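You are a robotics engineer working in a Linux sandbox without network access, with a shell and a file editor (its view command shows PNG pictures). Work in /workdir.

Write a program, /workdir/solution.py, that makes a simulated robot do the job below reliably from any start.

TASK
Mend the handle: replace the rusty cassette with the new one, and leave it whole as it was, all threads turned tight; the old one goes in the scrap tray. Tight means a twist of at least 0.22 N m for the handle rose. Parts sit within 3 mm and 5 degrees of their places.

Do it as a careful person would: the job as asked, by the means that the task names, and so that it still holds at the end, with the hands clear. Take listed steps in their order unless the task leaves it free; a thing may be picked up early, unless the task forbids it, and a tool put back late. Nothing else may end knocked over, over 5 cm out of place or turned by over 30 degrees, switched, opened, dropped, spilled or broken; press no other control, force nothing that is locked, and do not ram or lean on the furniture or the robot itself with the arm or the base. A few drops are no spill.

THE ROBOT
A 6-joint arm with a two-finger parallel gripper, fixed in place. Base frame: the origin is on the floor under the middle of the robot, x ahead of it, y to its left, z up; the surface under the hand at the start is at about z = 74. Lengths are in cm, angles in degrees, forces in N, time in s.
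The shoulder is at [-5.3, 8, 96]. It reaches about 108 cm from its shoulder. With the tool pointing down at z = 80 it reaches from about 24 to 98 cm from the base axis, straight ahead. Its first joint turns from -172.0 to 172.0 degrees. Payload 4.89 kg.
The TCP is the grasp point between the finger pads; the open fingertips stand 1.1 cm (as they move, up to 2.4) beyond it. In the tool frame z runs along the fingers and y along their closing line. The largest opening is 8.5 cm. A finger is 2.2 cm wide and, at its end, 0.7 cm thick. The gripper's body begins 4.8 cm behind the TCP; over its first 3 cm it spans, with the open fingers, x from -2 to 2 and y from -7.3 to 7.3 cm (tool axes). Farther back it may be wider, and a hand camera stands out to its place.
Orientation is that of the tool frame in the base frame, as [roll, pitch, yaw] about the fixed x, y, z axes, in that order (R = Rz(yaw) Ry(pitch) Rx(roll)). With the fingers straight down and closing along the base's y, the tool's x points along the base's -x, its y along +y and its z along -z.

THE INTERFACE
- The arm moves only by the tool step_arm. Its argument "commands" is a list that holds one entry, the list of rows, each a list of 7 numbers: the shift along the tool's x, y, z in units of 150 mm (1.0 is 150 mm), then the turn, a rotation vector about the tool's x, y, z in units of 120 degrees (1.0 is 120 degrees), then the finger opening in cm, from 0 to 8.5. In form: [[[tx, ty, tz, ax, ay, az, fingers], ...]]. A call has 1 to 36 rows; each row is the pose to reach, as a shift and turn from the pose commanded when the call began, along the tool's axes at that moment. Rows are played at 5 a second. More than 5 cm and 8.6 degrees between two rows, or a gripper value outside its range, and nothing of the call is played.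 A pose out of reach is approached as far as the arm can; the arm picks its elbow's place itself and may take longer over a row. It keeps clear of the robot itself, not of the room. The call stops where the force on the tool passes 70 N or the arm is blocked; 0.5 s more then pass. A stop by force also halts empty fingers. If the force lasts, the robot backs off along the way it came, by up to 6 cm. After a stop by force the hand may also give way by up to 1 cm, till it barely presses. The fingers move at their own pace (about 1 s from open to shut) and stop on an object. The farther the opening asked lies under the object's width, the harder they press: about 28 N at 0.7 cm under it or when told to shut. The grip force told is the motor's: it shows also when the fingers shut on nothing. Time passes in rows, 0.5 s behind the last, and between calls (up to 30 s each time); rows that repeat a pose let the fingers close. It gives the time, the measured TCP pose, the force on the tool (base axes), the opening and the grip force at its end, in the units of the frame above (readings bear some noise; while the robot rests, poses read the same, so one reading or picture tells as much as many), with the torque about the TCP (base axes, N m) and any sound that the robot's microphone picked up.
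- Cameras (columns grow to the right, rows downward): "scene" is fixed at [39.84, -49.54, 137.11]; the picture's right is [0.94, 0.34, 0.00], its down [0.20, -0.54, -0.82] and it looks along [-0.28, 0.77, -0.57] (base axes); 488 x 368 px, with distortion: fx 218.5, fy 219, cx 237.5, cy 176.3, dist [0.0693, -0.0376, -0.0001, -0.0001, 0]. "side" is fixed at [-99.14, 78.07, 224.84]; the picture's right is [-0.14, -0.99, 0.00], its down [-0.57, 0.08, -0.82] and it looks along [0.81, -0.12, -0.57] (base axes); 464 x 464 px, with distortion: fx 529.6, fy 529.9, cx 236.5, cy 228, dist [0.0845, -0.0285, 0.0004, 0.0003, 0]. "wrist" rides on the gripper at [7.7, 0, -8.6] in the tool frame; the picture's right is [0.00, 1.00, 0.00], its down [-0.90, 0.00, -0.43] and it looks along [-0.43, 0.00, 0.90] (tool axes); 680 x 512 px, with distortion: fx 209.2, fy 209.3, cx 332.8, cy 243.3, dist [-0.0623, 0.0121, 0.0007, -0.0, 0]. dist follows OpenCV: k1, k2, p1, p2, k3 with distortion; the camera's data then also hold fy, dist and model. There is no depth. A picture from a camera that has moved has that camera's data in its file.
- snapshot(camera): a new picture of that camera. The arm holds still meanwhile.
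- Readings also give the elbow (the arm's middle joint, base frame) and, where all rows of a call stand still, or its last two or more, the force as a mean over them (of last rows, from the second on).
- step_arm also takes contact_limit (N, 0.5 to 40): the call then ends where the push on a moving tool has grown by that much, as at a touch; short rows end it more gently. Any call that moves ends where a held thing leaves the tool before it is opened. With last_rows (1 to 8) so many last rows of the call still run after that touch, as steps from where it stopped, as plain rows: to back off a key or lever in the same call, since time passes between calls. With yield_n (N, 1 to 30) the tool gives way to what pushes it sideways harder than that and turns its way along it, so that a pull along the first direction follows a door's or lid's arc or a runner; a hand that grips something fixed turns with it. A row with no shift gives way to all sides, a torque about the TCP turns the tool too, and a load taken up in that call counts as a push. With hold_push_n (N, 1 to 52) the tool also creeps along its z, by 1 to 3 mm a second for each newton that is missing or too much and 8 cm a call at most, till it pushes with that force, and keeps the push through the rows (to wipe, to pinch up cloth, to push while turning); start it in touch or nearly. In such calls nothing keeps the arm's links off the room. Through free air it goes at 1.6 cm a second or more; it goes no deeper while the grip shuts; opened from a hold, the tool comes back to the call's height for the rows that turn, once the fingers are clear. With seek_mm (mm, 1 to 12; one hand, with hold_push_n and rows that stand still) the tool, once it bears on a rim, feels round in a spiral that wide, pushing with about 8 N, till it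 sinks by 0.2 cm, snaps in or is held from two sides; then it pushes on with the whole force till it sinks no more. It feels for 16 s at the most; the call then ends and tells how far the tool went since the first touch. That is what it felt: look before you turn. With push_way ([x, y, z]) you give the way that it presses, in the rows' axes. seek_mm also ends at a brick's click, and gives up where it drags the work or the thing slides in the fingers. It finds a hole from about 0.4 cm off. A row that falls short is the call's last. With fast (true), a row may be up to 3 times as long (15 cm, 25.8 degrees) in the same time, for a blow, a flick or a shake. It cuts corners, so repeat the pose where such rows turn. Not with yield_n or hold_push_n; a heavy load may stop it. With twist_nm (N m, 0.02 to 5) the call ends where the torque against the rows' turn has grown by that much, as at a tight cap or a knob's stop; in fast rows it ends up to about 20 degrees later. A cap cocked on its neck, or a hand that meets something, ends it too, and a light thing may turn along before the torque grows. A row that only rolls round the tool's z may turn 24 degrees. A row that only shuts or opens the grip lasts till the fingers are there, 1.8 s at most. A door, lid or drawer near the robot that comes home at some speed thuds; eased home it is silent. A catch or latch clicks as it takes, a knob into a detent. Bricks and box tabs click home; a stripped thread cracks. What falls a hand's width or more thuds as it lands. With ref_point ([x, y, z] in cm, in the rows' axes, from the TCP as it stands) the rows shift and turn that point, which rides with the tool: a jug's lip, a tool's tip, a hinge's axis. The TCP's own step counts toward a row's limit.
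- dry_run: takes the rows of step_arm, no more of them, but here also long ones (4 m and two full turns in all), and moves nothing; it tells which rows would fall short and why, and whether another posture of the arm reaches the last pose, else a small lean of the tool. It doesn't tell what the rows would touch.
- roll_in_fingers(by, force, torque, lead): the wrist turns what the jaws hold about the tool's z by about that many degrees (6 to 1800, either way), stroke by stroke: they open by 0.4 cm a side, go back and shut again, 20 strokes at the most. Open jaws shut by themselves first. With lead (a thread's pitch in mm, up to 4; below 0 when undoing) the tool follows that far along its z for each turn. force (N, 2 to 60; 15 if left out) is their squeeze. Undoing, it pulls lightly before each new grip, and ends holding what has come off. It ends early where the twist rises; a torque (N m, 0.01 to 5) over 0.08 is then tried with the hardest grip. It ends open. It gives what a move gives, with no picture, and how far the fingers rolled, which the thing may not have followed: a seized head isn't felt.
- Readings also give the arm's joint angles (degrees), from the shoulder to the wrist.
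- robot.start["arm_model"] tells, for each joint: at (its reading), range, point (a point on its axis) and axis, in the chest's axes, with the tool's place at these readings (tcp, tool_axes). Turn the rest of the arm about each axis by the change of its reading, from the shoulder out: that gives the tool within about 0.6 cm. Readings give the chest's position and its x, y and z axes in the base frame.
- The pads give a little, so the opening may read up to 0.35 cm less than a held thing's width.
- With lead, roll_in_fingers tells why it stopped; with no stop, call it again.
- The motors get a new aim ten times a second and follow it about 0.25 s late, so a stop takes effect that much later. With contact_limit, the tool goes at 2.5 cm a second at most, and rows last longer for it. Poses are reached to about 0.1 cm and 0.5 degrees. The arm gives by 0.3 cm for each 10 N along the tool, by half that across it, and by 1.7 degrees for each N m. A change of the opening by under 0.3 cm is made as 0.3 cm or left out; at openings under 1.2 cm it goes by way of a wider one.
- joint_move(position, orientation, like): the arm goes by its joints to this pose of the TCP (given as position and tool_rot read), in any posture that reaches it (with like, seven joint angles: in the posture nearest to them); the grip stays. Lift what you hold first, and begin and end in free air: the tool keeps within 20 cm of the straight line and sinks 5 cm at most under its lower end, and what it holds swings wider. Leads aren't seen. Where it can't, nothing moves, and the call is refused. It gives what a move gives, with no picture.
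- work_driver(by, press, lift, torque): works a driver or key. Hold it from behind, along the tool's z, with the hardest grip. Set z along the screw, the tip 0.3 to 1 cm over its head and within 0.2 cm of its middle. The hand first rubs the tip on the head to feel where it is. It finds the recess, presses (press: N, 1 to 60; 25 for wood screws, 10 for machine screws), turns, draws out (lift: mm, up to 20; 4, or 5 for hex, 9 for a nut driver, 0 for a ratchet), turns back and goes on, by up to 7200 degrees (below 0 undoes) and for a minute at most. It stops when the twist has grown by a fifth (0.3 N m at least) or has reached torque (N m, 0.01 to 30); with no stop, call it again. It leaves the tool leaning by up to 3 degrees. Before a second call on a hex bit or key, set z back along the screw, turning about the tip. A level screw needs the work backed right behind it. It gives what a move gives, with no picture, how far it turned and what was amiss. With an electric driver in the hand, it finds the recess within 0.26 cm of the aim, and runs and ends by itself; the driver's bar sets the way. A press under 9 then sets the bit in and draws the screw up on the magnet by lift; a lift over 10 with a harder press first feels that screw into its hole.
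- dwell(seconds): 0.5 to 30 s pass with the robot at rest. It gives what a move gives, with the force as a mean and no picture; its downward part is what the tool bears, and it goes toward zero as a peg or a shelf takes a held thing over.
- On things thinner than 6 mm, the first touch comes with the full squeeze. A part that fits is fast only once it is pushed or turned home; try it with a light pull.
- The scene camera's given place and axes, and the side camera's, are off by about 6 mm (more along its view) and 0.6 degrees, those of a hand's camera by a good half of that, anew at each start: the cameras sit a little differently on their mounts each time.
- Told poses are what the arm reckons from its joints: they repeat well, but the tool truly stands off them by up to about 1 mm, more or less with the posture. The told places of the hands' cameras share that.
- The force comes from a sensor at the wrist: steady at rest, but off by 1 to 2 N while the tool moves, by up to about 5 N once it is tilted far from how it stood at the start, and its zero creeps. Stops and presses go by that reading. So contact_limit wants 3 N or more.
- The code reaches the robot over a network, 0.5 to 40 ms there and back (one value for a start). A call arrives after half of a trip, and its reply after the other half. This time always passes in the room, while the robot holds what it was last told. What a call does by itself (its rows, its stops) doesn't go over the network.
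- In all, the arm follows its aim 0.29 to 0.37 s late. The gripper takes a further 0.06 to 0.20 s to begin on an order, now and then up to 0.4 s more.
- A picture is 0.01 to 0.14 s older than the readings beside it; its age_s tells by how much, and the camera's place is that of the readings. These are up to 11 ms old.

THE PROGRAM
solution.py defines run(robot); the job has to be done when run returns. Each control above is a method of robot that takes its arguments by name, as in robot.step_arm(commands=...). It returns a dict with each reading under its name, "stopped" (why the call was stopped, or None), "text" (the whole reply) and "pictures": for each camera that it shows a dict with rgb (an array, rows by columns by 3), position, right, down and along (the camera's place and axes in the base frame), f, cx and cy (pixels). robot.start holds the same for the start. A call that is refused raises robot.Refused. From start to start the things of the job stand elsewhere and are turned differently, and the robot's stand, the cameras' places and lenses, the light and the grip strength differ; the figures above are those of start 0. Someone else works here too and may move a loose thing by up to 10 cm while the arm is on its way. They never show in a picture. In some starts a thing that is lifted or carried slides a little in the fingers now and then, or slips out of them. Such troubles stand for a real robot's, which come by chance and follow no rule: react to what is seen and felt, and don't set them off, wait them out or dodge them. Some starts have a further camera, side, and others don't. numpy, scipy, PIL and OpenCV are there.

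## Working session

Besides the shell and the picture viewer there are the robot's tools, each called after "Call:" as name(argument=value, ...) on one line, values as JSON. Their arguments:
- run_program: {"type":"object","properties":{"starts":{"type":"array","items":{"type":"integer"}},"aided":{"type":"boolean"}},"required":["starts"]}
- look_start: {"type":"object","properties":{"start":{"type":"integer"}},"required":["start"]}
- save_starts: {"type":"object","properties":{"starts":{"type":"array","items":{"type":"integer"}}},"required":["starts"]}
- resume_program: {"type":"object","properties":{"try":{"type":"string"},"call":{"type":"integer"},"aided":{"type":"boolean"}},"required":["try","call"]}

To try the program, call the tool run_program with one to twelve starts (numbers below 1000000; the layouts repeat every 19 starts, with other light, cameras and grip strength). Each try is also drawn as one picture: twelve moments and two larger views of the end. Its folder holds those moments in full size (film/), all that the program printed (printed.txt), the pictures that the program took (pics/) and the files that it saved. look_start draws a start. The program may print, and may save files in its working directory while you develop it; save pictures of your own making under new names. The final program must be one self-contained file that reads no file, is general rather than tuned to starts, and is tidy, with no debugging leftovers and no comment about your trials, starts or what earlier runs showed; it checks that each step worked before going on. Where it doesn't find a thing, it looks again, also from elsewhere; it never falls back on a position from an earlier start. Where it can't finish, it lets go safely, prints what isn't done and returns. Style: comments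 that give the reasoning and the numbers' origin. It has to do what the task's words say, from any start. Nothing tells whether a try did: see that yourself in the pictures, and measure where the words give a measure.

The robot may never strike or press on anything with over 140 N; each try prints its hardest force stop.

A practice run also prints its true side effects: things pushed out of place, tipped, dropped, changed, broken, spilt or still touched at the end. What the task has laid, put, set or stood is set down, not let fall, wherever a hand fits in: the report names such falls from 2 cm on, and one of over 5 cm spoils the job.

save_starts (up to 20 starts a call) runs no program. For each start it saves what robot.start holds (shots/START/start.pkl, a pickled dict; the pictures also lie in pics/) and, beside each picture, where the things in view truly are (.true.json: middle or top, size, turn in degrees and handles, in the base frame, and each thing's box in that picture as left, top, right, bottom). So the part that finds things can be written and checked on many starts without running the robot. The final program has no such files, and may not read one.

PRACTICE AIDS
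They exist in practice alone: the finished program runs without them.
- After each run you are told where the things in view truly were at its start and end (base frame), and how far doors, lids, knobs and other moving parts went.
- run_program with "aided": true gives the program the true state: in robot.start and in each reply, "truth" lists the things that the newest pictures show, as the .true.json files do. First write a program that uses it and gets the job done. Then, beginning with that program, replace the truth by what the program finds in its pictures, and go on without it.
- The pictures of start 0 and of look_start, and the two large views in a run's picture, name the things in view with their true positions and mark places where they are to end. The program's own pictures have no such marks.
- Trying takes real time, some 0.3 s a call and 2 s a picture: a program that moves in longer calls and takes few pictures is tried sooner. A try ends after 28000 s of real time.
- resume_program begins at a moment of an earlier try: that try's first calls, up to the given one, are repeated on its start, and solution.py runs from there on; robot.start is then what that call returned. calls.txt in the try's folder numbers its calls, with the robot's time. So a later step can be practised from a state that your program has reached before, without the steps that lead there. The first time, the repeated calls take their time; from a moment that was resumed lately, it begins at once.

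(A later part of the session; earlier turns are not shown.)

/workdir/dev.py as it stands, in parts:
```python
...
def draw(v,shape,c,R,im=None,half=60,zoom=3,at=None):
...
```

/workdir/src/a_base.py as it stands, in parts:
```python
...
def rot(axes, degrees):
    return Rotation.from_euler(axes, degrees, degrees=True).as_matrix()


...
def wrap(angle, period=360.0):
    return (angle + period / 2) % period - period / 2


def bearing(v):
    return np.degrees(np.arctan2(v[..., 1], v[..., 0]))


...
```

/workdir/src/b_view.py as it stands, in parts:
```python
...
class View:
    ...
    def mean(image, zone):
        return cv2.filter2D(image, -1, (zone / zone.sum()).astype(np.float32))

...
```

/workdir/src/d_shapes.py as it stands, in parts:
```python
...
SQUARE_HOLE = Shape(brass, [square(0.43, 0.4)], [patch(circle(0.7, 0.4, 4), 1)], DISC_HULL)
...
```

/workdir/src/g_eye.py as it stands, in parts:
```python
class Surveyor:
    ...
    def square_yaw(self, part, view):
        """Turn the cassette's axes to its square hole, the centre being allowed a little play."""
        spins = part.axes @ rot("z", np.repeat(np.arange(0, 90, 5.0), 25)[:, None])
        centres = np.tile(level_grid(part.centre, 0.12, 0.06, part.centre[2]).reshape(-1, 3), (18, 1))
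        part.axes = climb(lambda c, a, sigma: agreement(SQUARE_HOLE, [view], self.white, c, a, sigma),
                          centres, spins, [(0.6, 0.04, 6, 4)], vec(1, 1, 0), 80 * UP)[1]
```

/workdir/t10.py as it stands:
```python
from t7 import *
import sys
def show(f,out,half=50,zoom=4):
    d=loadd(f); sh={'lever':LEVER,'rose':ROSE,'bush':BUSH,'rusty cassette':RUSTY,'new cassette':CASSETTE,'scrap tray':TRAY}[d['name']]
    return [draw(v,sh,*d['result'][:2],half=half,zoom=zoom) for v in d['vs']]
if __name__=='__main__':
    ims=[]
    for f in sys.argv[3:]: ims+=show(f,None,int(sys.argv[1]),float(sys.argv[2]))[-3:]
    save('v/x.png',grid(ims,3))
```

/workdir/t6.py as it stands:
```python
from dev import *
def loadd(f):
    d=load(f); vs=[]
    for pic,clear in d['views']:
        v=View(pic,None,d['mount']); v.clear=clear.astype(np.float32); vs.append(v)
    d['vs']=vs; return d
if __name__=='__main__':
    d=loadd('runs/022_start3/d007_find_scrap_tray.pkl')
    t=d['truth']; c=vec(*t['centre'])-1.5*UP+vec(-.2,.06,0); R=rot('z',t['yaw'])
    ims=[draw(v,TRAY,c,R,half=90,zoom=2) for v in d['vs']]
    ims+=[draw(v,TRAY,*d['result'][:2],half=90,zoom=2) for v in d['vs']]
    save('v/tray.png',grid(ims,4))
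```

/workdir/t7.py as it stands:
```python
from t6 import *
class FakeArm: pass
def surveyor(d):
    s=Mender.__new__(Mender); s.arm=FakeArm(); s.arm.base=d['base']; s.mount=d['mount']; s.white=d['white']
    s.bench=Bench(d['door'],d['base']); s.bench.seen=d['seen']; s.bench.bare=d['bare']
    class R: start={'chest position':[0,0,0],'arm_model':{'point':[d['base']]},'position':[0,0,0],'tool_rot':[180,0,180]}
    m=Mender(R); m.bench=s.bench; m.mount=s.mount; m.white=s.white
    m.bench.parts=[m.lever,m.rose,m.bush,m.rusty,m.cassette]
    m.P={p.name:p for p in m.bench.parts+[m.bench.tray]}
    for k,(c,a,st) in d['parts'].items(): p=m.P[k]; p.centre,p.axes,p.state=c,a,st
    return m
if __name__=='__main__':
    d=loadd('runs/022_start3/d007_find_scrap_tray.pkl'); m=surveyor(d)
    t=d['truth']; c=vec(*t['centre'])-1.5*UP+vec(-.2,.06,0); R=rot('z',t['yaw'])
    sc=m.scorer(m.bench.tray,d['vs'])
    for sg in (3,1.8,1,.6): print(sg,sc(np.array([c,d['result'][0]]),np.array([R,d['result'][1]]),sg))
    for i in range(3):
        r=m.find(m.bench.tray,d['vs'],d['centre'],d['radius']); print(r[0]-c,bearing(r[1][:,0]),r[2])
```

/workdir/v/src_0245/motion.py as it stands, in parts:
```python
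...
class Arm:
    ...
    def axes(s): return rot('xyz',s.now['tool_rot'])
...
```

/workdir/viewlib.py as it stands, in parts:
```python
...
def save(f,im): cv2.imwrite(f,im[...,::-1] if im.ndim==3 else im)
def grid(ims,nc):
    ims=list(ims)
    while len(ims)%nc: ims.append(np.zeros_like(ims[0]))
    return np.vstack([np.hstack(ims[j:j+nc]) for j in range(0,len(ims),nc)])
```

Call:
run_program(starts=[0,2,4,6,8,10,13,18], aided=true)

```text
start 0: the program ran to its end; ended at 503 s after 253 calls; force stops 0; side effects: none; picture: runs/028_start0/film.png
truly, at the start (base frame, cm): cassette middle [13.9, 72.6, 74.4], turned -123.0 degrees; nylon bush middle [19.8, 86.3, 80.2], turned -45.0 degrees; handle rose middle [19.8, 86.3, 79.3], turned -45.0 degrees; door lever middle [23.9, 82.2, 83.0], turned -45.0 degrees; lev scrap top [25.7, 64.6, 74.4], turned -136.0 degrees; scrap tray middle [25.7, 64.6, 75.5], turned -136.0 degrees
truly, at the end (base frame, cm): cassette middle [9.6, 72.0, 74.4], turned -88.0 degrees; nylon bush middle [13.3, 86.9, 79.0], turned 119.0 degrees; handle rose middle [24.1, 82.0, 79.2], turned 180.0 degrees; door lever middle [26.2, 76.6, 78.1], turned 45.0 degrees; rusty cassette middle [19.8, 86.3, 79.2], turned -45.0 degrees; lev scrap top [25.9, 64.3, 74.4], turned -133.0 degrees; scrap tray middle [25.9, 64.3, 75.5], turned -133.0 degrees; lever rest middle [6.7, 112.1, 76.1], turned -45.0 degrees
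  [32s #7] touch +0.16 [0.1, -0.8, -0.4]
  [34s #7] door [19.76 86.35 78.43] 314.7 mount [ 0.44  0.21 -0.81  0.22  0.04  0.5 ] [-0.04  0.05  0.03]
  [34s #7] find scrap tray r 38 [ 19.35 -10.97  -4.4 ] tilt 0 score 0.78 err [-0.29  0.12  0.03] tilt 0/0 7s
  [34s #7] find new cassette r 38 [  5.47 -13.87  -3.92] tilt 4 score 0.58 err [-0.18 -0.03  0.11] tilt 4/0 7s
  [210s #13] took rose [ 75. -40.  -0.] held [ 0.63 -0.    1.71] tcp [ 6.6  -0.22  2.53] [-0.2, -0.4, 1.4] 5.13
  [226s] TOSS rose [13.09 -7.19  7.21]
  [239s #16] find rose r 18 [ 13.05 -14.88  -2.25] tilt 42 score 0.50 err [-0.11  0.05 -0.12] tilt 42/42 5s
  [253s #20] find rose r 4 [ 13.13 -14.82  -2.25] tilt 46 score 0.56 err [-0.02  0.11 -0.12] tilt 46/42 6s
  [268s #20] took rose [-85.  10.  -0.] held [-0.79  0.    1.06] tcp [ 12.54 -14.94  -1.07] [-0.2, -0.8, 0.8] 5.17
  [297s #23] find rose r 18 [ -5.11 -21.95  -3.55] tilt 4 score 0.81 err [-0.12  0.08  0.08] tilt 4/0 4s
RIGHTED rose
  [344s #25] took bush [  0. -40.  -0.] held [0.79 0.   2.35] tcp [-3.56 -4.57  2.9 ] [1.3, -0.4, -0.5] 1.79
  [360s] TOSS bush [13.54 -9.43  6.95]
  [375s #28] find bush r 18 [ 21.93 -11.67  -3.52] tilt 1 score 0.65 err [ 0.03 -0.03 -0.09] tilt 1/0 3s
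  [388s #32] find bush r 4 [ 21.89 -11.64  -3.48] tilt 1 score 0.52 err [-0.02  0.   -0.05] tilt 1/0 4s
RIGHTED bush
   yaw err -0.2
  [437s #35] took new cassette [  0. -40.  -0.] held [0.7  0.   2.08] tcp [  5.51 -14.67  -1.92] [1.2, 0.3, 1.4] 3.8
  [448s] TOSS new cassette [-0.15 -3.22  7.04]
  [462s #38] find new cassette r 18 [ -1.16 -11.58  -3.79] tilt 11 score 0.58 err [-0.08 -0.04  0.24] tilt 11/0 3s
  [475s #42] find new cassette r 4 [ -1.12 -11.53  -4.11] tilt 1 score 0.51 err [-0.04  0.01 -0.08] tilt 1/0 4s
   yaw err -1.3
FAILED new cassette Failed('there is no room to put down the new cassette')

start 2: the program ran to its end; ended at 825 s after 429 calls; force stops 0; side effects: lev cassette on the floor; picture: runs/028_start2/film.png
truly, at the start (base frame, cm): cassette middle [21.3, 69.3, 74.4], turned 82.0 degrees; handle rose middle [16.3, 89.8, 79.3], turned -45.0 degrees; door lever middle [20.3, 85.7, 83.0], turned -45.0 degrees; lev scrap top [45.3, 65.8, 74.4], turned -45.0 degrees
truly, at the end (base frame, cm): nylon bush middle [11.1, 89.8, 79.0], turned -70.0 degrees; handle rose middle [20.6, 85.5, 79.2], turned -24.0 degrees; door lever middle [22.7, 80.2, 78.1], turned 45.0 degrees; rusty cassette middle [16.3, 89.8, 79.2], turned -45.0 degrees; lev scrap top [45.3, 65.8, 74.4], turned -45.0 degrees; scrap tray middle [45.3, 65.8, 75.5], turned -45.0 degrees; lever rest middle [3.2, 115.6, 76.1], turned -45.0 degrees
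[  0. -40.  -0.] held [0.71 0.   2.11] tcp [ 18.09 -11.63  -1.93] [1.3, 1.6, 0.8] 3.76
   [480s] DROPPED play:618 follow:635 travel:709 toss:1390 run:1401 <module>:74 _run_code:88 | stopped in row 1: the held thing left the tool; the commanded pose is now the measured one [1.0, 1.7, -0.3] 2.53 [20.7, 68.93, 77.71]
  [492s #51] find new cassette r 18 [ 17.98 -10.88  -3.83] tilt 6 score 0.57 err [-0.08  0.01  0.12] tilt 6/0 3s
   yaw err -2.7
RIGHTED new cassette
  [530s #54] took rose [ 60. -40.  -0.] held [ 0.62 -0.    1.72] tcp [ 6.56 -0.35  2.54] [0.1, 1.1, 1.0] 5.12
   [533s] DROPPED play:618 follow:635 travel:709 toss:1390 run:1401 <module>:74 _run_code:88 | stopped in row 5: the held thing left the tool; the commanded pose is now the measured one [-0.1, 1.8, -0.4] 3.92 [21.18, 83.95, 83.89]
  [544s #57] find rose r 18 [ 6.81 -0.07  0.78] tilt 2 score 0.69 err [-0.09  0.06 -0.07] tilt 2/0 4s
RIGHTED rose
  [578s #59] took bush [  0. -40.  -0.] held [0.75 0.   2.36] tcp [-3.61 -4.53  2.9 ] [1.2, 1.8, 0.8] 1.73
  [593s] TOSS bush [ 14.7  -11.01   5.11]
  [607s #62] find bush r 18 [ 15.41 -13.17  -3.85] tilt 173 score 0.70 err [-0.06  0.06 -0.1 ] tilt 173/180 3s
  [622s #62] took bush [ 25. -50.  -0.] held [1.18 0.   1.39] tcp [ 15.55 -13.5   -1.99] [1.2, 1.9, 0.6] 3.68
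   laid bush tilt 60 [  4.35 -17.79  -1.46]
  [651s #65] find bush r 18 [  2.18 -18.38  -3.81] tilt 3 score 0.52 err [-0.02  0.02 -0.06] tilt 3/0 3s
RIGHTED bush
   yaw err 2.2
  [692s #68] took new cassette [  0. -40.  -0.] held [ 0.73 -0.    2.11] tcp [ 19.99 -14.73  -1.91] [0.6, 1.1, 1.3] 3.76
  [706s] TOSS new cassette [ 8.27 -7.93  5.42]
  [719s #71] find new cassette r 18 [-3.49 -3.69  1.11] tilt 14 score 0.11 err [ 25.41 123.29  77.56] tilt 14/90 3s
  [733s #75] find new cassette r 4 [-3.63 -3.65  0.53] tilt 1 score 0.09 err [ 25.28 123.34  76.98] tilt 1/90 4s
  [749s #80] find new cassette r 38 [-0.01  0.04  0.8 ] tilt 0 score 0.03 err [ 28.9  127.02  77.25] tilt 0/90 5s
  [765s #84] find new cassette r 4 [ 0.05 -0.15  0.74] tilt 3 score -0.02 err [ 28.95 126.84  77.19] tilt 3/90 4s
  [781s #88] find new cassette r 4 [ 1.42 -0.41  1.58] tilt 31 score 0.06 err [ 30.32 126.58  78.03] tilt 31/90 4s
  [801s #93] find new cassette r 38 [ 0.03 -0.11  0.94] tilt 0 score -0.02 err [ 28.94 126.88  77.39] tilt 0/90 5s
  [817s #97] find new cassette r 4 [ 1.67 -0.41  2.06] tilt 58 score 0.06 err [ 30.57 126.58  78.51] tilt 58/90 4s
FAILED new cassette Failed('the new cassette was not found')

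start 4: the program ran to its end; ended at 972 s after 494 calls; force stops 0; side effects: none; picture: runs/028_start4/film.png
truly, at the start (base frame, cm): cassette middle [33.8, 70.7, 74.4], turned 173.0 degrees; handle rose middle [16.3, 75.7, 79.3], turned -45.0 degrees; door lever middle [20.3, 71.6, 83.0], turned -45.0 degrees; lev scrap top [30.5, 48.4, 74.4], turned 113.0 degrees
truly, at the end (base frame, cm): cassette middle [20.4, 51.8, 74.4], turned -151.0 degrees; nylon bush middle [11.1, 75.8, 79.0], turned -119.0 degrees; handle rose middle [20.6, 71.3, 79.2], turned 57.0 degrees; door lever middle [22.8, 66.1, 78.1], turned 45.0 degrees; rusty cassette middle [16.3, 75.7, 79.2], turned -45.0 degrees; lev scrap top [30.5, 48.4, 74.4], turned 113.0 degrees; scrap tray middle [30.5, 48.4, 75.5], turned 113.0 degrees; lever rest middle [3.2, 101.5, 76.1], turned -45.0 degrees
[444s #39] find new cassette r 4 [-1.97 -8.81 -2.39] tilt 92 score 0.40 err [-0.12 -0.05  0.08] tilt 92/90 4s
  [463s #44] find new cassette r 38 [-3.7  -3.58  0.64] tilt 3 score 0.19 err [-1.84  5.18  3.11] tilt 3/90 5s
  [479s #48] find new cassette r 4 [-1.91 -8.81 -2.5 ] tilt 90 score 0.30 err [-0.06 -0.05 -0.03] tilt 90/90 4s
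  [495s #52] find new cassette r 4 [ 0.38 -0.47  2.86] tilt 105 score 0.01 err [2.23 8.29 5.33] tilt 105/90 4s
  [509s #52] took new cassette [  9. -20.  -0.] held [0.   0.   1.04] tcp [-1.84 -9.14 -1.39] [-0.3, -0.6, 1.0] 3.76
  [536s #55] find new cassette r 18 [  3.91 -17.38  -3.93] tilt 3 score 0.68 err [-0.13  0.06  0.04] tilt 3/0 3s
   yaw err -2.0
RIGHTED new cassette
  [576s #58] took bush [ 15. -40.   0.] held [0.85 0.   2.29] tcp [-3.43 -4.41  2.91] [-0.2, -0.5, 0.7] 1.79
  [593s] TOSS bush [3.85 3.12 6.8 ]
  [613s #61] find bush r 18 [-5.78 20.03 -3.81] tilt 179 score 0.68 err [-0.18  0.09 -0.04] tilt 179/180 3s
  [626s #65] find bush r 4 [-5.74 19.93 -3.8 ] tilt 179 score 0.72 err [-0.14 -0.01 -0.03] tilt 179/180 4s
  [640s #65] took bush [-35. -50.  -0.] held [1.16 0.   1.39] tcp [-5.93 19.68 -2.01] [0.3, 0.8, 0.4] 3.64
   laid bush tilt 60 [  3.86 -17.39  -1.48]
  [678s #68] find bush r 18 [  2.9  -16.76  -3.82] tilt 4 score 0.59 err [-0.15 -0.02 -0.05] tilt 4/0 3s
RIGHTED bush
  [720s #70] took rose [ 60. -40.  -0.] held [ 0.66 -0.    1.7 ] tcp [ 6.61 -0.35  2.45] [-0.4, 0.1, 2.0] 5.16
  [732s] TOSS rose [ 5.37 -2.31  5.47]
  [747s #73] find rose r 18 [7.45 3.9  0.83] tilt 2 score 0.70 err [-0.15  0.05 -0.01] tilt 2/0 5s
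  [761s #77] find rose r 4 [7.41 3.89 0.78] tilt 1 score 0.66 err [-0.18  0.04 -0.05] tilt 1/0 6s
RIGHTED rose
   yaw err -1.9
  [799s #80] took new cassette [-15. -40.  -0.] held [ 0.66 -0.    2.11] tcp [ 19.67 -14.87  -1.91] [0.5, 0.7, 1.8] 3.76
  [817s] TOSS new cassette [1.62 5.75 4.76]
  [831s #83] find new cassette r 18 [ 8.74 22.51 -3.27] tilt 28 score 0.74 err [-0.15 -0.22  0.7 ] tilt 28/0 3s
  [844s #87] find new cassette r 4 [ 8.76 22.73 -4.06] tilt 3 score 0.68 err [-0.13  0.   -0.09] tilt 3/0 4s
   yaw err 0.9
RIGHTED new cassette
  [902s #90] took bush [  0. -40.  -0.] held [0.84 0.   2.35] tcp [-3.69 -4.54  2.85] [0.9, 0.1, 0.8] 1.76
  [916s] TOSS bush [-4.21 -3.54  5.  ]
  [930s #93] find bush r 18 [-4.49  1.8   0.6 ] tilt 2 score 0.83 err [-0.14  0.03 -0.03] tilt 2/0 3s
  [943s #97] find bush r 4 [-4.5   1.79  0.51] tilt 2 score 0.83 err [-0.15  0.02 -0.12] tilt 2/0 4s
RIGHTED bush

start 6: the program ran to its end; ended at 1865 s after 929 calls; force stops 0; side effects: none; picture: runs/028_start6/film.png
truly, at the start (base frame, cm): cassette middle [33.7, 71.2, 74.4], turned -99.0 degrees; nylon bush middle [16.3, 89.8, 80.2], turned -45.0 degrees; handle rose middle [16.3, 89.8, 79.3], turned -45.0 degrees; door lever middle [20.3, 85.7, 83.0], turned -45.0 degrees; lev scrap top [45.3, 65.8, 74.4], turned -45.0 degrees
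truly, at the end (base frame, cm): cassette middle [20.6, 65.6, 74.4], turned -61.0 degrees; nylon bush middle [11.3, 89.7, 79.0], turned 59.0 degrees; handle rose middle [8.8, 82.2, 76.6], turned 140.0 degrees; door lever middle [22.8, 80.0, 78.1], turned 45.0 degrees; rusty cassette middle [16.3, 89.8, 79.2], turned -45.0 degrees; lev scrap top [45.3, 65.8, 74.4], turned -45.0 degrees; scrap tray middle [45.3, 65.8, 75.5], turned -45.0 degrees; lever rest middle [3.2, 115.6, 76.1], turned -45.0 degrees; leaflet middle [28.2, 115.4, 87.3], turned -51.0 degrees
score 0.18 err [1.1  8.07 5.37] tilt 107/90 6s
  [1507s #223] find rose r 4 [ 3.7  -1.51  1.8 ] tilt 149 score 0.20 err [3.69 9.06 3.63] tilt 149/90 6s
  [1529s #228] find rose r 38 [11.94 -0.35  4.26] tilt 105 score 0.21 err [11.93 10.22  6.09] tilt 105/90 8s
   [1551s] DROPPED take:1076 set_right:1159 fetch:1180 <lambda>:1405 |  [-1.0, -0.1, -0.6] 3.91 [22.22, 79.28, 83.44]
The rose is not in the hand; looking for it.
  [1563s #231] find rose r 18 [10.01 -3.36  2.67] tilt 98 score 0.25 err [10.    7.21  4.5 ] tilt 98/90 5s
  [1577s #235] find rose r 4 [ 8.63 -3.34  2.45] tilt 54 score 0.21 err [8.62 7.23 4.28] tilt 54/90 6s
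  [1593s #239] find rose r 4 [ -0.01 -10.67  -1.64] tilt 91 score 0.18 err [-0.02 -0.1   0.19] tilt 91/90 6s
  [1614s #244] find rose r 38 [-2.86 -3.27  3.07] tilt 69 score 0.19 err [-2.87  7.3   4.9 ] tilt 69/90 8s
  [1632s #248] find rose r 4 [ 1.1  -2.17  3.32] tilt 106 score 0.20 err [1.09 8.4  5.15] tilt 106/90 6s
  [1650s #252] find rose r 4 [ 3.3  -0.35  1.63] tilt 149 score 0.20 err [ 3.3  10.22  3.46] tilt 149/90 6s
  [1673s #257] find rose r 38 [13.04  1.73  2.65] tilt 115 score 0.20 err [13.03 12.3   4.48] tilt 115/90 7s
  [1690s #261] find rose r 4 [8.67 0.65 2.74] tilt 119 score 0.19 err [ 8.66 11.22  4.57] tilt 119/90 6s
   [1704s] DROPPED take:1076 set_right:1159 fetch:1180 <lambda>:1405 |  [-2.1, 0.3, 2.0] 3.91 [20.94, 80.38, 82.32]
The rose is not in the hand; looking for it.
  [1715s #264] find rose r 18 [ 9.88 -3.24  2.56] tilt 93 score 0.26 err [9.87 7.33 4.39] tilt 93/90 4s
  [1729s #268] find rose r 4 [ 8.57 -3.26  2.41] tilt 50 score 0.20 err [8.56 7.31 4.24] tilt 50/90 6s
  [1744s #272] find rose r 4 [ -0.03 -10.63  -1.62] tilt 90 score 0.19 err [-0.04 -0.06  0.21] tilt 90/90 5s
  [1765s #277] find rose r 38 [-3.4  -3.59  1.17] tilt 167 score 0.24 err [-3.41  6.98  3.  ] tilt 167/90 7s
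  [1781s #281] find rose r 4 [ 1.09 -2.36  3.45] tilt 107 score 0.18 err [1.08 8.21 5.28] tilt 107/90 6s
  [1799s #285] find rose r 4 [ 2.67 -0.8   1.73] tilt 151 score 0.17 err [2.67 9.77 3.56] tilt 151/90 6s
  [1821s #290] find rose r 38 [10.54 -0.63  4.24] tilt 91 score 0.20 err [10.53  9.94  6.07] tilt 91/90 6s
  [1838s #294] find rose r 4 [ 3.31 -0.37  1.66] tilt 149 score 0.15 err [ 3.3  10.2   3.49] tilt 149/90 5s
   [1858s] DROPPED take:1076 set_right:1159 fetch:1180 <lambda>:1405 |  [0.6, 0.5, 1.5] 3.91 [21.23, 80.31, 82.52]
The rose is not in the hand; looking for it.
FAILED rose Failed('the rose could not be handled')

start 8: the program ran to its end; ended at 445 s after 227 calls; force stops 0; side effects: none; picture: runs/028_start8/film.png
truly, at the start (base frame, cm): cassette middle [39.4, 55.2, 74.4], turned -124.0 degrees; nylon bush middle [26.9, 79.2, 80.2], turned -45.0 degrees; handle rose middle [26.9, 79.2, 79.3], turned -45.0 degrees; door lever middle [31.0, 75.1, 83.0], turned -45.0 degrees; lev scrap top [48.4, 70.5, 74.4], turned 59.0 degrees
truly, at the end (base frame, cm): cassette middle [39.7, 68.5, 74.4], turned 72.0 degrees; nylon bush middle [21.7, 79.2, 79.0], turned 59.0 degrees; handle rose middle [31.2, 74.8, 79.2], turned 137.0 degrees; door lever middle [33.3, 69.4, 78.1], turned 45.0 degrees; rusty cassette middle [26.9, 79.2, 79.2], turned -45.0 degrees; lev scrap top [48.8, 70.3, 74.4], turned 61.0 degrees; scrap tray middle [48.8, 70.3, 75.5], turned 61.0 degrees; lever rest middle [13.8, 105.0, 76.1], turned -45.0 degrees
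  [32s #7] touch +0.22 [-0.3, 0.0, 0.1]
  [33s #7] door [26.77 79.17 78.41] 314.9 mount [ 0.05 -0.06  0.55 -0.57  0.25 -0.3 ] [-0.13 -0.03  0.01]
  [33s #7] find scrap tray r 38 [21.29  8.97 -4.4 ] tilt 0 score 0.68 err [-0.12 -0.23  0.01] tilt 0/0 7s
  [33s #7] find new cassette r 38 [25.78 -8.08 -4.05] tilt 1 score 0.51 err [-0.11 -0.09 -0.04] tilt 1/0 6s
  [202s #13] took bush [  0. -40.  -0.] held [0.81 0.   2.4 ] tcp [-3.58 -4.6   2.88] [-0.7, -0.4, 1.8] 1.76
  [219s] TOSS bush [ 13.14 -13.44   1.11]
  [234s #16] find bush r 18 [16.28 -7.46 -3.8 ] tilt 4 score 0.63 err [-0.06 -0.1   0.01] tilt 4/0 3s
  [248s #20] find bush r 4 [16.32 -7.48 -3.82] tilt 4 score 0.53 err [-0.02 -0.12 -0.01] tilt 4/0 4s
RIGHTED bush
  [296s #22] took rose [ 75. -40.  -0.] held [ 0.59 -0.    1.69] tcp [ 6.73 -0.25  2.49] [0.4, 0.6, 1.8] 5.12
  [308s] TOSS rose [17.88 -9.29  0.97]
  [324s #25] find rose r 18 [ 16.45 -11.    -3.48] tilt 178 score 0.86 err [-0.03 -0.1   0.13] tilt 178/180 4s
  [339s #25] took rose [ -5. -50.   0.] held [0.9  0.   1.26] tcp [ 16.46 -11.39  -2.09] [-0.9, -0.5, 1.1] 5.15
   laid rose tilt 60 [  3.84 -17.39  -1.68]
  [367s #28] find rose r 18 [  1.86 -16.67  -3.46] tilt 6 score 0.82 err [-0.06 -0.1   0.15] tilt 6/0 4s
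RIGHTED rose
   yaw err 0.9
  [410s #31] took new cassette [  0. -40.  -0.] held [0.74 0.   2.12] tcp [25.87 -8.85 -1.89] [-1.3, -0.1, 1.4] 3.81
  [424s] TOSS new cassette [16.69  1.64  3.8 ]
  [438s #34] find new cassette r 18 [16.61  1.52 -3.71] tilt 5 score 0.71 err [-0.07 -0.1   0.29] tilt 5/0 3s
FAILED new cassette Failed('the new cassette lies where the hand cannot take it')

start 10: the program ran to its end; ended at 852 s after 446 calls; force stops 0; side effects: none; picture: runs/028_start10/film.png
truly, at the start (base frame, cm): cassette middle [53.4, 63.6, 74.4], turned 33.0 degrees; nylon bush middle [33.9, 79.2, 80.2], turned -45.0 degrees; handle rose middle [33.9, 79.2, 79.3], turned -45.0 degrees; door lever middle [38.0, 75.1, 83.0], turned -45.0 degrees; lev scrap top [62.9, 55.2, 74.4], turned -45.0 degrees
truly, at the end (base frame, cm): cassette middle [38.1, 55.0, 74.4], turned -9.0 degrees; nylon bush middle [29.0, 79.2, 79.0], turned 35.0 degrees; handle rose middle [38.4, 74.8, 79.2], turned 65.0 degrees; door lever middle [40.3, 69.3, 78.1], turned 45.0 degrees; rusty cassette middle [34.0, 79.2, 79.2], turned -45.0 degrees; lev scrap top [62.9, 55.2, 74.4], turned -45.0 degrees; leaflet middle [58.1, 87.8, 87.3], turned -45.0 degrees; scrap tray middle [62.9, 55.2, 75.5], turned -45.0 degrees; lever rest middle [20.9, 105.0, 76.1], turned -45.0 degrees
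8 [-3.87  0.38  1.55] tilt 163 score 0.65 err [0.23 0.09 0.21] tilt 163/164 5s
  [409s #32] took rose [-91.  66.  -0.] held [-1.43  0.    0.98] tcp [-3.56  0.36  3.25] [2.3, 0.9, -4.5] 5.12
   laid rose tilt 47 [  3.99 -17.36  -1.69]
  [438s #35] find rose r 18 [  3.23 -18.44  -3.6 ] tilt 2 score 0.85 err [0.14 0.08 0.06] tilt 2/0 4s
RIGHTED rose
   yaw err 6.7
  [480s #38] took new cassette [  1. -40.  -0.] held [0.74 0.   2.08] tcp [ 20.14 -14.83  -1.92] [2.0, -0.5, -0.6] 3.76
  [490s] TOSS new cassette [ 20.49 -13.1   -0.59]
  [503s #41] find new cassette r 18 [ 19.39 -15.51  -2.43] tilt 108 score 0.30 err [-0.   -0.06  0.13] tilt 108/90 3s
  [516s #45] find new cassette r 4 [ 19.67 -15.34  -2.52] tilt 89 score 0.35 err [0.27 0.12 0.04] tilt 89/90 4s
  [535s #50] find new cassette r 38 [0.07 0.06 0.89] tilt 0 score 0.08 err [-19.32  15.51   3.45] tilt 0/90 5s
  [550s #54] find new cassette r 4 [ 0.08 -0.04  0.81] tilt 0 score 0.08 err [-19.32  15.41   3.37] tilt 0/90 4s
  [566s #59] find new cassette r 38 [-3.85 -4.23  0.88] tilt 17 score 0.05 err [-23.24  11.22   3.44] tilt 17/90 5s
  [580s #63] find new cassette r 4 [ 0.12 -0.03  0.8 ] tilt 0 score 0.04 err [-19.27  15.42   3.36] tilt 0/90 4s
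  [596s #67] find new cassette r 4 [1.98 0.82 1.33] tilt 29 score 0.06 err [-17.41  16.27   3.89] tilt 29/90 4s
  [609s #67] took new cassette [-52.  40.  -0.] held [-0.01  0.    1.06] tcp [ 20.21 -14.93  -1.68] [0.9, 1.3, -2.1] 3.76
  [634s #70] find new cassette r 18 [  4.11 -17.32  -3.88] tilt 4 score 0.76 err [0.19 0.05 0.18] tilt 4/0 3s
   yaw err -1.4
RIGHTED new cassette
  [672s #73] took bush [  1. -40.  -0.] held [0.84 0.   2.35] tcp [-3.9  -5.36  2.94] [2.2, -0.1, -0.2] 1.72
  [681s] TOSS bush [ -4.52 -13.66   1.26]
  [694s #76] find bush r 18 [ -6.57 -18.43  -3.76] tilt 5 score 0.66 err [0.17 0.11 0.1 ] tilt 5/0 3s
  [707s #80] find bush r 4 [ -6.55 -18.47  -3.89] tilt 2 score 0.70 err [ 0.19  0.07 -0.03] tilt 2/0 4s
RIGHTED bush
  [750s #82] took rose [ 61. -40.  -0.] held [ 0.61 -0.    1.77] tcp [ 6.92 -0.38  2.56] [1.5, -0.4, -1.9] 5.16
  [762s] TOSS rose [-7.95 -8.55  4.18]
  [775s #85] find rose r 18 [ -5.85 -10.83  -3.51] tilt 179 score 0.90 err [0.12 0.07 0.15] tilt 179/180 5s
  [790s #85] took rose [ -4. -50.   0.] held [ 0.86 -0.    1.2 ] tcp [ -5.9  -11.19  -2.05] [3.9, -0.6, 1.5] 5.16
   laid rose tilt 60 [  3.99 -17.36  -1.69]
  [817s #88] find rose r 18 [  1.78 -16.86  -3.5 ] tilt 5 score 0.83 err [0.19 0.19 0.16] tilt 5/0 5s
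RIGHTED rose

start 13: the program ran to its end; ended at 737 s after 378 calls; force stops 0; side effects: none; picture: runs/028_start13/film.png
truly, at the start (base frame, cm): cassette middle [32.2, 61.3, 74.4], turned -87.0 degrees; nylon bush middle [19.8, 86.3, 80.2], turned -45.0 degrees; handle rose middle [19.8, 86.3, 79.3], turned -45.0 degrees; door lever middle [23.9, 82.2, 83.0], turned -45.0 degrees; lev scrap top [42.8, 68.4, 74.4], turned 0.0 degrees
truly, at the end (base frame, cm): cassette middle [24.0, 62.2, 74.4], turned 2.0 degrees; nylon bush middle [20.7, 113.1, 74.6], turned 177.0 degrees; handle rose middle [24.2, 81.8, 79.2], turned -26.0 degrees; door lever middle [26.2, 76.5, 78.1], turned 45.0 degrees; rusty cassette middle [19.8, 86.3, 79.2], turned -45.0 degrees; lev scrap top [42.8, 68.4, 74.4], turned 0.0 degrees; scrap tray middle [42.8, 68.4, 75.5], turned 0.0 degrees; leaflet middle [44.5, 101.8, 87.3], turned -53.0 degrees; lever rest middle [6.7, 112.1, 76.1], turned -45.0 degrees
4s
RIGHTED bush
   yaw err 8.0
  [318s #22] took new cassette [  0. -40.  -0.] held [ 0.69 -0.    2.13] tcp [26.43 -9.64 -1.89] [-0.6, 0.2, 2.3] 3.8
  [334s] TOSS new cassette [  5.11 -13.43  -0.3 ]
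  [348s #25] find new cassette r 18 [  5.95 -11.32  -2.58] tilt 97 score 0.27 err [ 0.35  0.5  -0.23] tilt 97/90 3s
  [361s #29] find new cassette r 4 [  5.7  -11.91  -2.46] tilt 90 score 0.36 err [ 0.1  -0.09 -0.11] tilt 90/90 4s
  [377s #34] find new cassette r 38 [-3.57 -3.61  0.7 ] tilt 1 score 0.15 err [-9.17  8.21  3.05] tilt 1/90 5s
  [392s #38] find new cassette r 4 [-3.55 -3.54  0.56] tilt 3 score 0.11 err [-9.15  8.28  2.91] tilt 3/90 4s
  [408s #42] find new cassette r 4 [ 1.92 -0.29  1.27] tilt 14 score -0.08 err [-3.68 11.53  3.62] tilt 14/90 4s
  [423s #42] took new cassette [-27. -20.  -0.] held [0.04 0.   1.01] tcp [  5.59 -12.19  -1.48] [-0.8, 0.7, 0.5] 3.76
  [450s #45] find new cassette r 18 [  3.93 -17.39  -3.89] tilt 2 score 0.67 err [ 0.14 -0.05 -0.04] tilt 2/0 3s
   yaw err -1.8
RIGHTED new cassette
  [490s #48] took rose [ 60. -40.  -0.] held [0.59 0.   1.74] tcp [ 6.86 -0.31  2.51] [-0.2, 0.0, 0.5] 5.2
  [502s] TOSS rose [ 10.56 -13.69   3.9 ]
  [515s #51] find rose r 18 [  9.   -14.47  -3.52] tilt 178 score 0.87 err [ 0.07 -0.05 -0.07] tilt 178/180 4s
  [531s #51] took rose [ -5. -50.   0.] held [0.87 0.   1.31] tcp [  8.99 -14.93  -2.08] [-1.8, 0.4, 0.4] 5.16
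   laid rose tilt 60 [  3.9  -17.38  -1.72]
  [561s #54] find rose r 18 [  1.65 -18.21  -3.5 ] tilt 3 score 0.82 err [ 0.12 -0.01 -0.05] tilt 3/0 5s
RIGHTED rose
  [604s #56] took bush [  0. -40.  -0.] held [ 0.84 -0.    2.37] tcp [-3.52 -4.5   2.86] [-1.1, 0.7, 0.1] 1.8
  [618s] TOSS bush [1.12 1.25 9.2 ]
  [631s #59] find bush r 18 [21.25  5.06 -2.76] tilt 108 score 0.10 err [ 39.76 -14.48   0.89] tilt 108/0 3s
  [645s #63] find bush r 4 [ 1.28 -0.59  1.75] tilt 9 score 0.03 err [ 19.8  -20.13   5.4 ] tilt 9/0 4s
  [665s #68] find bush r 38 [25.86  9.01 -2.7 ] tilt 87 score 0.11 err [ 44.38 -10.52   0.95] tilt 87/0 5s
  [680s #72] find bush r 4 [1.16 0.54 1.51] tilt 18 score -0.04 err [ 19.68 -19.     5.16] tilt 18/0 4s
  [694s #76] find bush r 4 [1.51 0.5  1.49] tilt 24 score -0.01 err [ 20.03 -19.03   5.14] tilt 24/0 4s
  [714s #81] find bush r 38 [23.33 -2.13 -2.83] tilt 116 score 0.09 err [ 41.85 -21.66   0.82] tilt 116/0 5s
  [729s #85] find bush r 4 [ 0.77 -0.6   1.62] tilt 15 score 0.07 err [ 19.29 -20.14   5.27] tilt 15/0 4s
FAILED bush Failed('the bush was not found')

start 18: the program ran to its end; ended at 335 s after 174 calls; force stops 0; side effects: none; picture: runs/028_start18/film.png
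truly, at the start (base frame, cm): cassette middle [73.3, 39.5, 74.4], turned -78.0 degrees; handle rose middle [65.0, 47.0, 79.3], turned -90.0 degrees; door lever middle [65.0, 41.2, 83.0], turned -90.0 degrees; lev scrap top [65.3, 24.0, 74.4], turned -23.0 degrees; scrap tray middle [65.3, 24.0, 75.5], turned -23.0 degrees
truly, at the end (base frame, cm): cassette middle [73.3, 39.5, 74.4], turned -78.0 degrees; nylon bush middle [61.4, 50.5, 79.0], turned -100.0 degrees; handle rose middle [33.4, 3.8, 76.6], turned -99.0 degrees; door lever middle [62.7, 35.3, 78.1], turned 0.0 degrees; rusty cassette middle [65.0, 47.0, 79.2], turned -90.0 degrees; lev scrap top [65.3, 24.0, 74.4], turned -23.0 degrees; scrap tray middle [65.3, 24.0, 75.5], turned -23.0 degrees; leaflet middle [88.9, 43.9, 87.3], turned -92.0 degrees; lever rest middle [74.0, 74.5, 76.1], turned -90.0 degrees
  [31s #7] touch +0.22 [0.4, -0.5, 0.3]
  [32s #7] door [65.08 46.87 78.34] 270.2 mount [ 0.3  -0.1  -0.23 -0.18 -0.2  -0.01] [ 0.08 -0.13 -0.06]
  [32s #7] find scrap tray r 38 [22.84  0.3  -4.4 ] tilt 0 score 0.74 err [-0.03  0.16 -0.06] tilt 0/0 6s
  [32s #7] find new cassette r 38 [ 7.43  8.41 -4.07] tilt 1 score 0.59 err [ 0.03  0.22 -0.13] tilt 1/0 6s
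  [205s #13] took rose [ 75. -40.  -0.] held [0.61 0.   1.77] tcp [ 6.9  -0.22  2.55] [0.1, -0.7, 1.3] 5.21
  [224s] TOSS rose [-1.   -1.3   8.64]
  [237s #16] find rose r 18 [8.79 1.08 3.87] tilt 114 score 0.29 err [-34.18  32.9    5.61] tilt 114/90 5s
  [252s #20] find rose r 4 [ 8.16 -2.28  2.39] tilt 52 score 0.20 err [-34.81  29.54   4.13] tilt 52/90 6s
  [274s #25] find rose r 38 [-3.15 -3.09  2.77] tilt 69 score 0.23 err [-46.12  28.73   4.5 ] tilt 69/90 8s
  [292s #29] find rose r 4 [1.3  0.17 2.33] tilt 35 score 0.19 err [-41.66  32.     4.07] tilt 35/90 5s
  [310s #34] find rose r 38 [10.26 -2.94  4.24] tilt 92 score 0.25 err [-32.71  28.88   5.98] tilt 92/90 6s
  [326s #38] find rose r 4 [ 8.93 -3.06  3.01] tilt 134 score 0.20 err [-34.04  28.77   4.75] tilt 134/90 6s
FAILED rose Failed('the rose was not found')
```

```bash
cd /workdir; python - <<'E'
from t10 import *
ims=show('runs/028_start6/d239_find_rose.pkl',None,60,2.5)+show('runs/028_start10/d045_find_new_cassette.pkl',None,60,2.5)+show('runs/028_start8/d034_find_new_cassette.pkl',None,100,1.5)
save('v/x.png',grid(ims,4))
E
```

```text
(no output)
```

View /workdir/v/x.png

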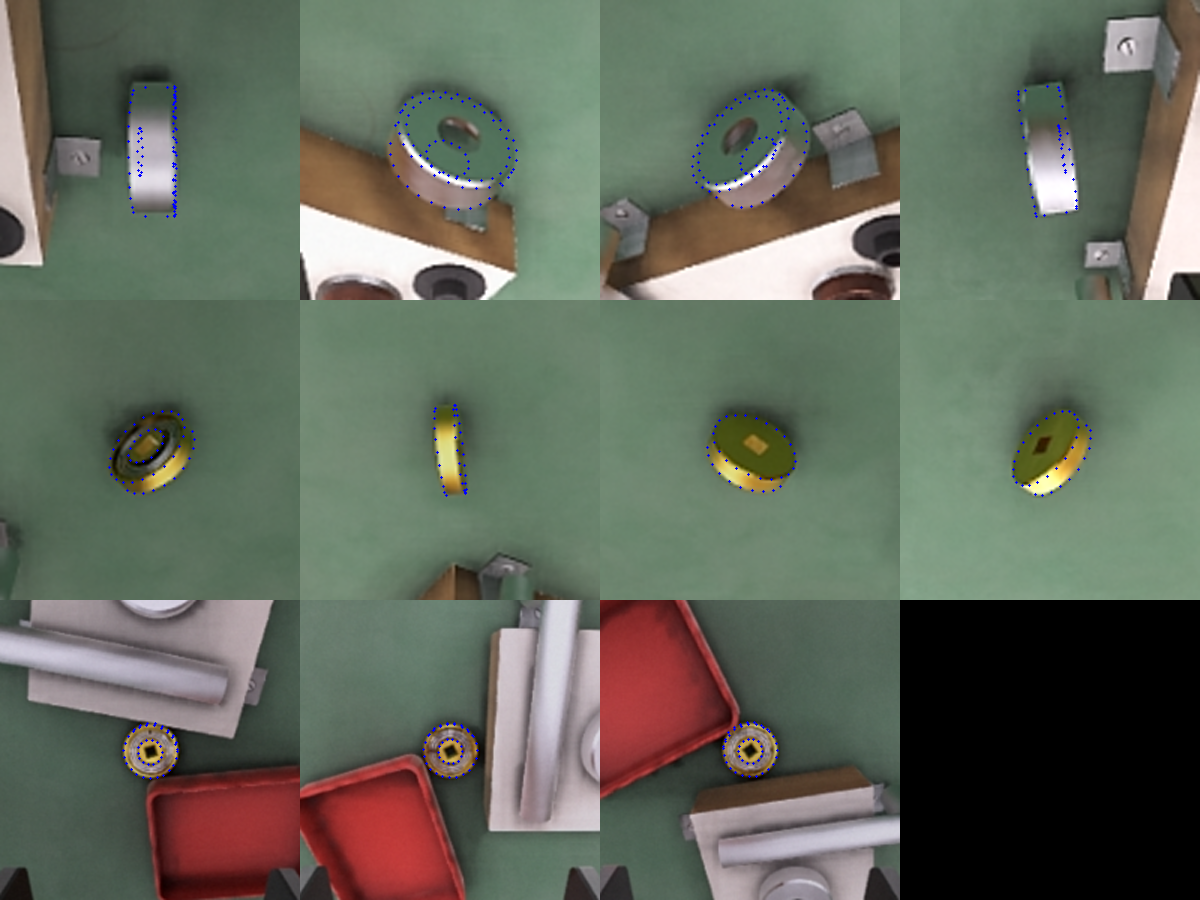

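```bash
cd /workdir && cat > t18.py <<'E'
from t7 import *
import sys
rows=[];ims=[]
for f in sorted(glob.glob('runs/0[2-9]*/d*_yaw_*.pkl')):
    d=loadd(f); t=d['truth']
    if not t: continue
    c,A=d['result']
    if np.linalg.norm(c-t['centre'])>1: continue
    m=surveyor(d); p=m.cassette; v=d['vs'][0]; p.centre=c; p.axes=A@rot('z',17)
    m.square_yaw(p,v)
    Rt=rot('z',t['yaw'])
    e0=wrap(bearing(A[:,0])-t['yaw'],90); e=wrap(bearing(p.axes[:,0])-t['yaw'],90)
    rows.append((e0,e,t['tilt']))
    if abs(e)>4 or abs(e0)>6:
        print(f,f'{e0:.1f} {e:.1f}',t['tilt'],c-t['centre']); ims.append(draw(v,SQUARE_HOLE,c,p.axes,half=18,zoom=7,at=c))
R=np.array(rows); R=R[R[:,2]<5]; print(len(R),'rms',np.sqrt((R[:,:2]**2).mean(0)),'over4',(abs(R[:,:2])>4).sum(0),'max',abs(R[:,:2]).max(0))
if ims: save('v/x.png',grid(ims[:20],5))
E
python t18.py
```

```text
runs/025_start1/d152_yaw_new_cassette.pkl -4.2 -4.3 0 [-0.08  0.05 -0.03]
runs/025_start1/d159_yaw_new_cassette.pkl 4.6 4.4 29 [-0.06  0.07 -0.3 ]
runs/025_start18/d090_yaw_new_cassette.pkl 23.0 23.0 0 [ 0.12 -0.04 -0.06]
runs/025_start6/d022_yaw_new_cassette.pkl 4.5 4.6 0 [-0.09 -0.03 -0.  ]
runs/025_start6/d051_yaw_new_cassette.pkl -9.0 -3.6 34 [ 0.01 -0.06  0.07]
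runs/025_start7/d022_yaw_new_cassette.pkl -2.2 -4.8 0 [-0.06 -0.01 -0.09]
runs/025_start9/d015_yaw_new_cassette.pkl 3.8 4.3 0 [ 0.06 -0.11 -0.  ]
runs/027_start17/d023_yaw_new_cassette.pkl -5.1 -5.1 0 [ 0.03  0.04 -0.03]
runs/027_start17/d059_yaw_new_cassette.pkl 4.2 4.7 0 [-0.07  0.13 -0.03]
runs/027_start7/d031_yaw_new_cassette.pkl 4.2 4.2 0 [ 0.01 -0.01 -0.1 ]
runs/028_start10/d014_yaw_new_cassette.pkl -7.2 -7.2 0 [ 0.17 -0.14  0.06]
runs/028_start10/d038_yaw_new_cassette.pkl 6.7 6.7 0 [ 0.11 -0.04  0.06]
runs/028_start13/d022_yaw_new_cassette.pkl 8.0 7.2 0 [ 0.03 -0.11 -0.15]
runs/028_start6/d041_yaw_new_cassette.pkl -6.7 -6.6 0 [ 0.02 -0.07  0.03]
runs/028_start6/d045_yaw_new_cassette.pkl 1.3 5.5 23 [-0.06  0.03 -0.02]
56 rms [4.31 4.24] over4 [12 12] max [23.03 22.98]
```

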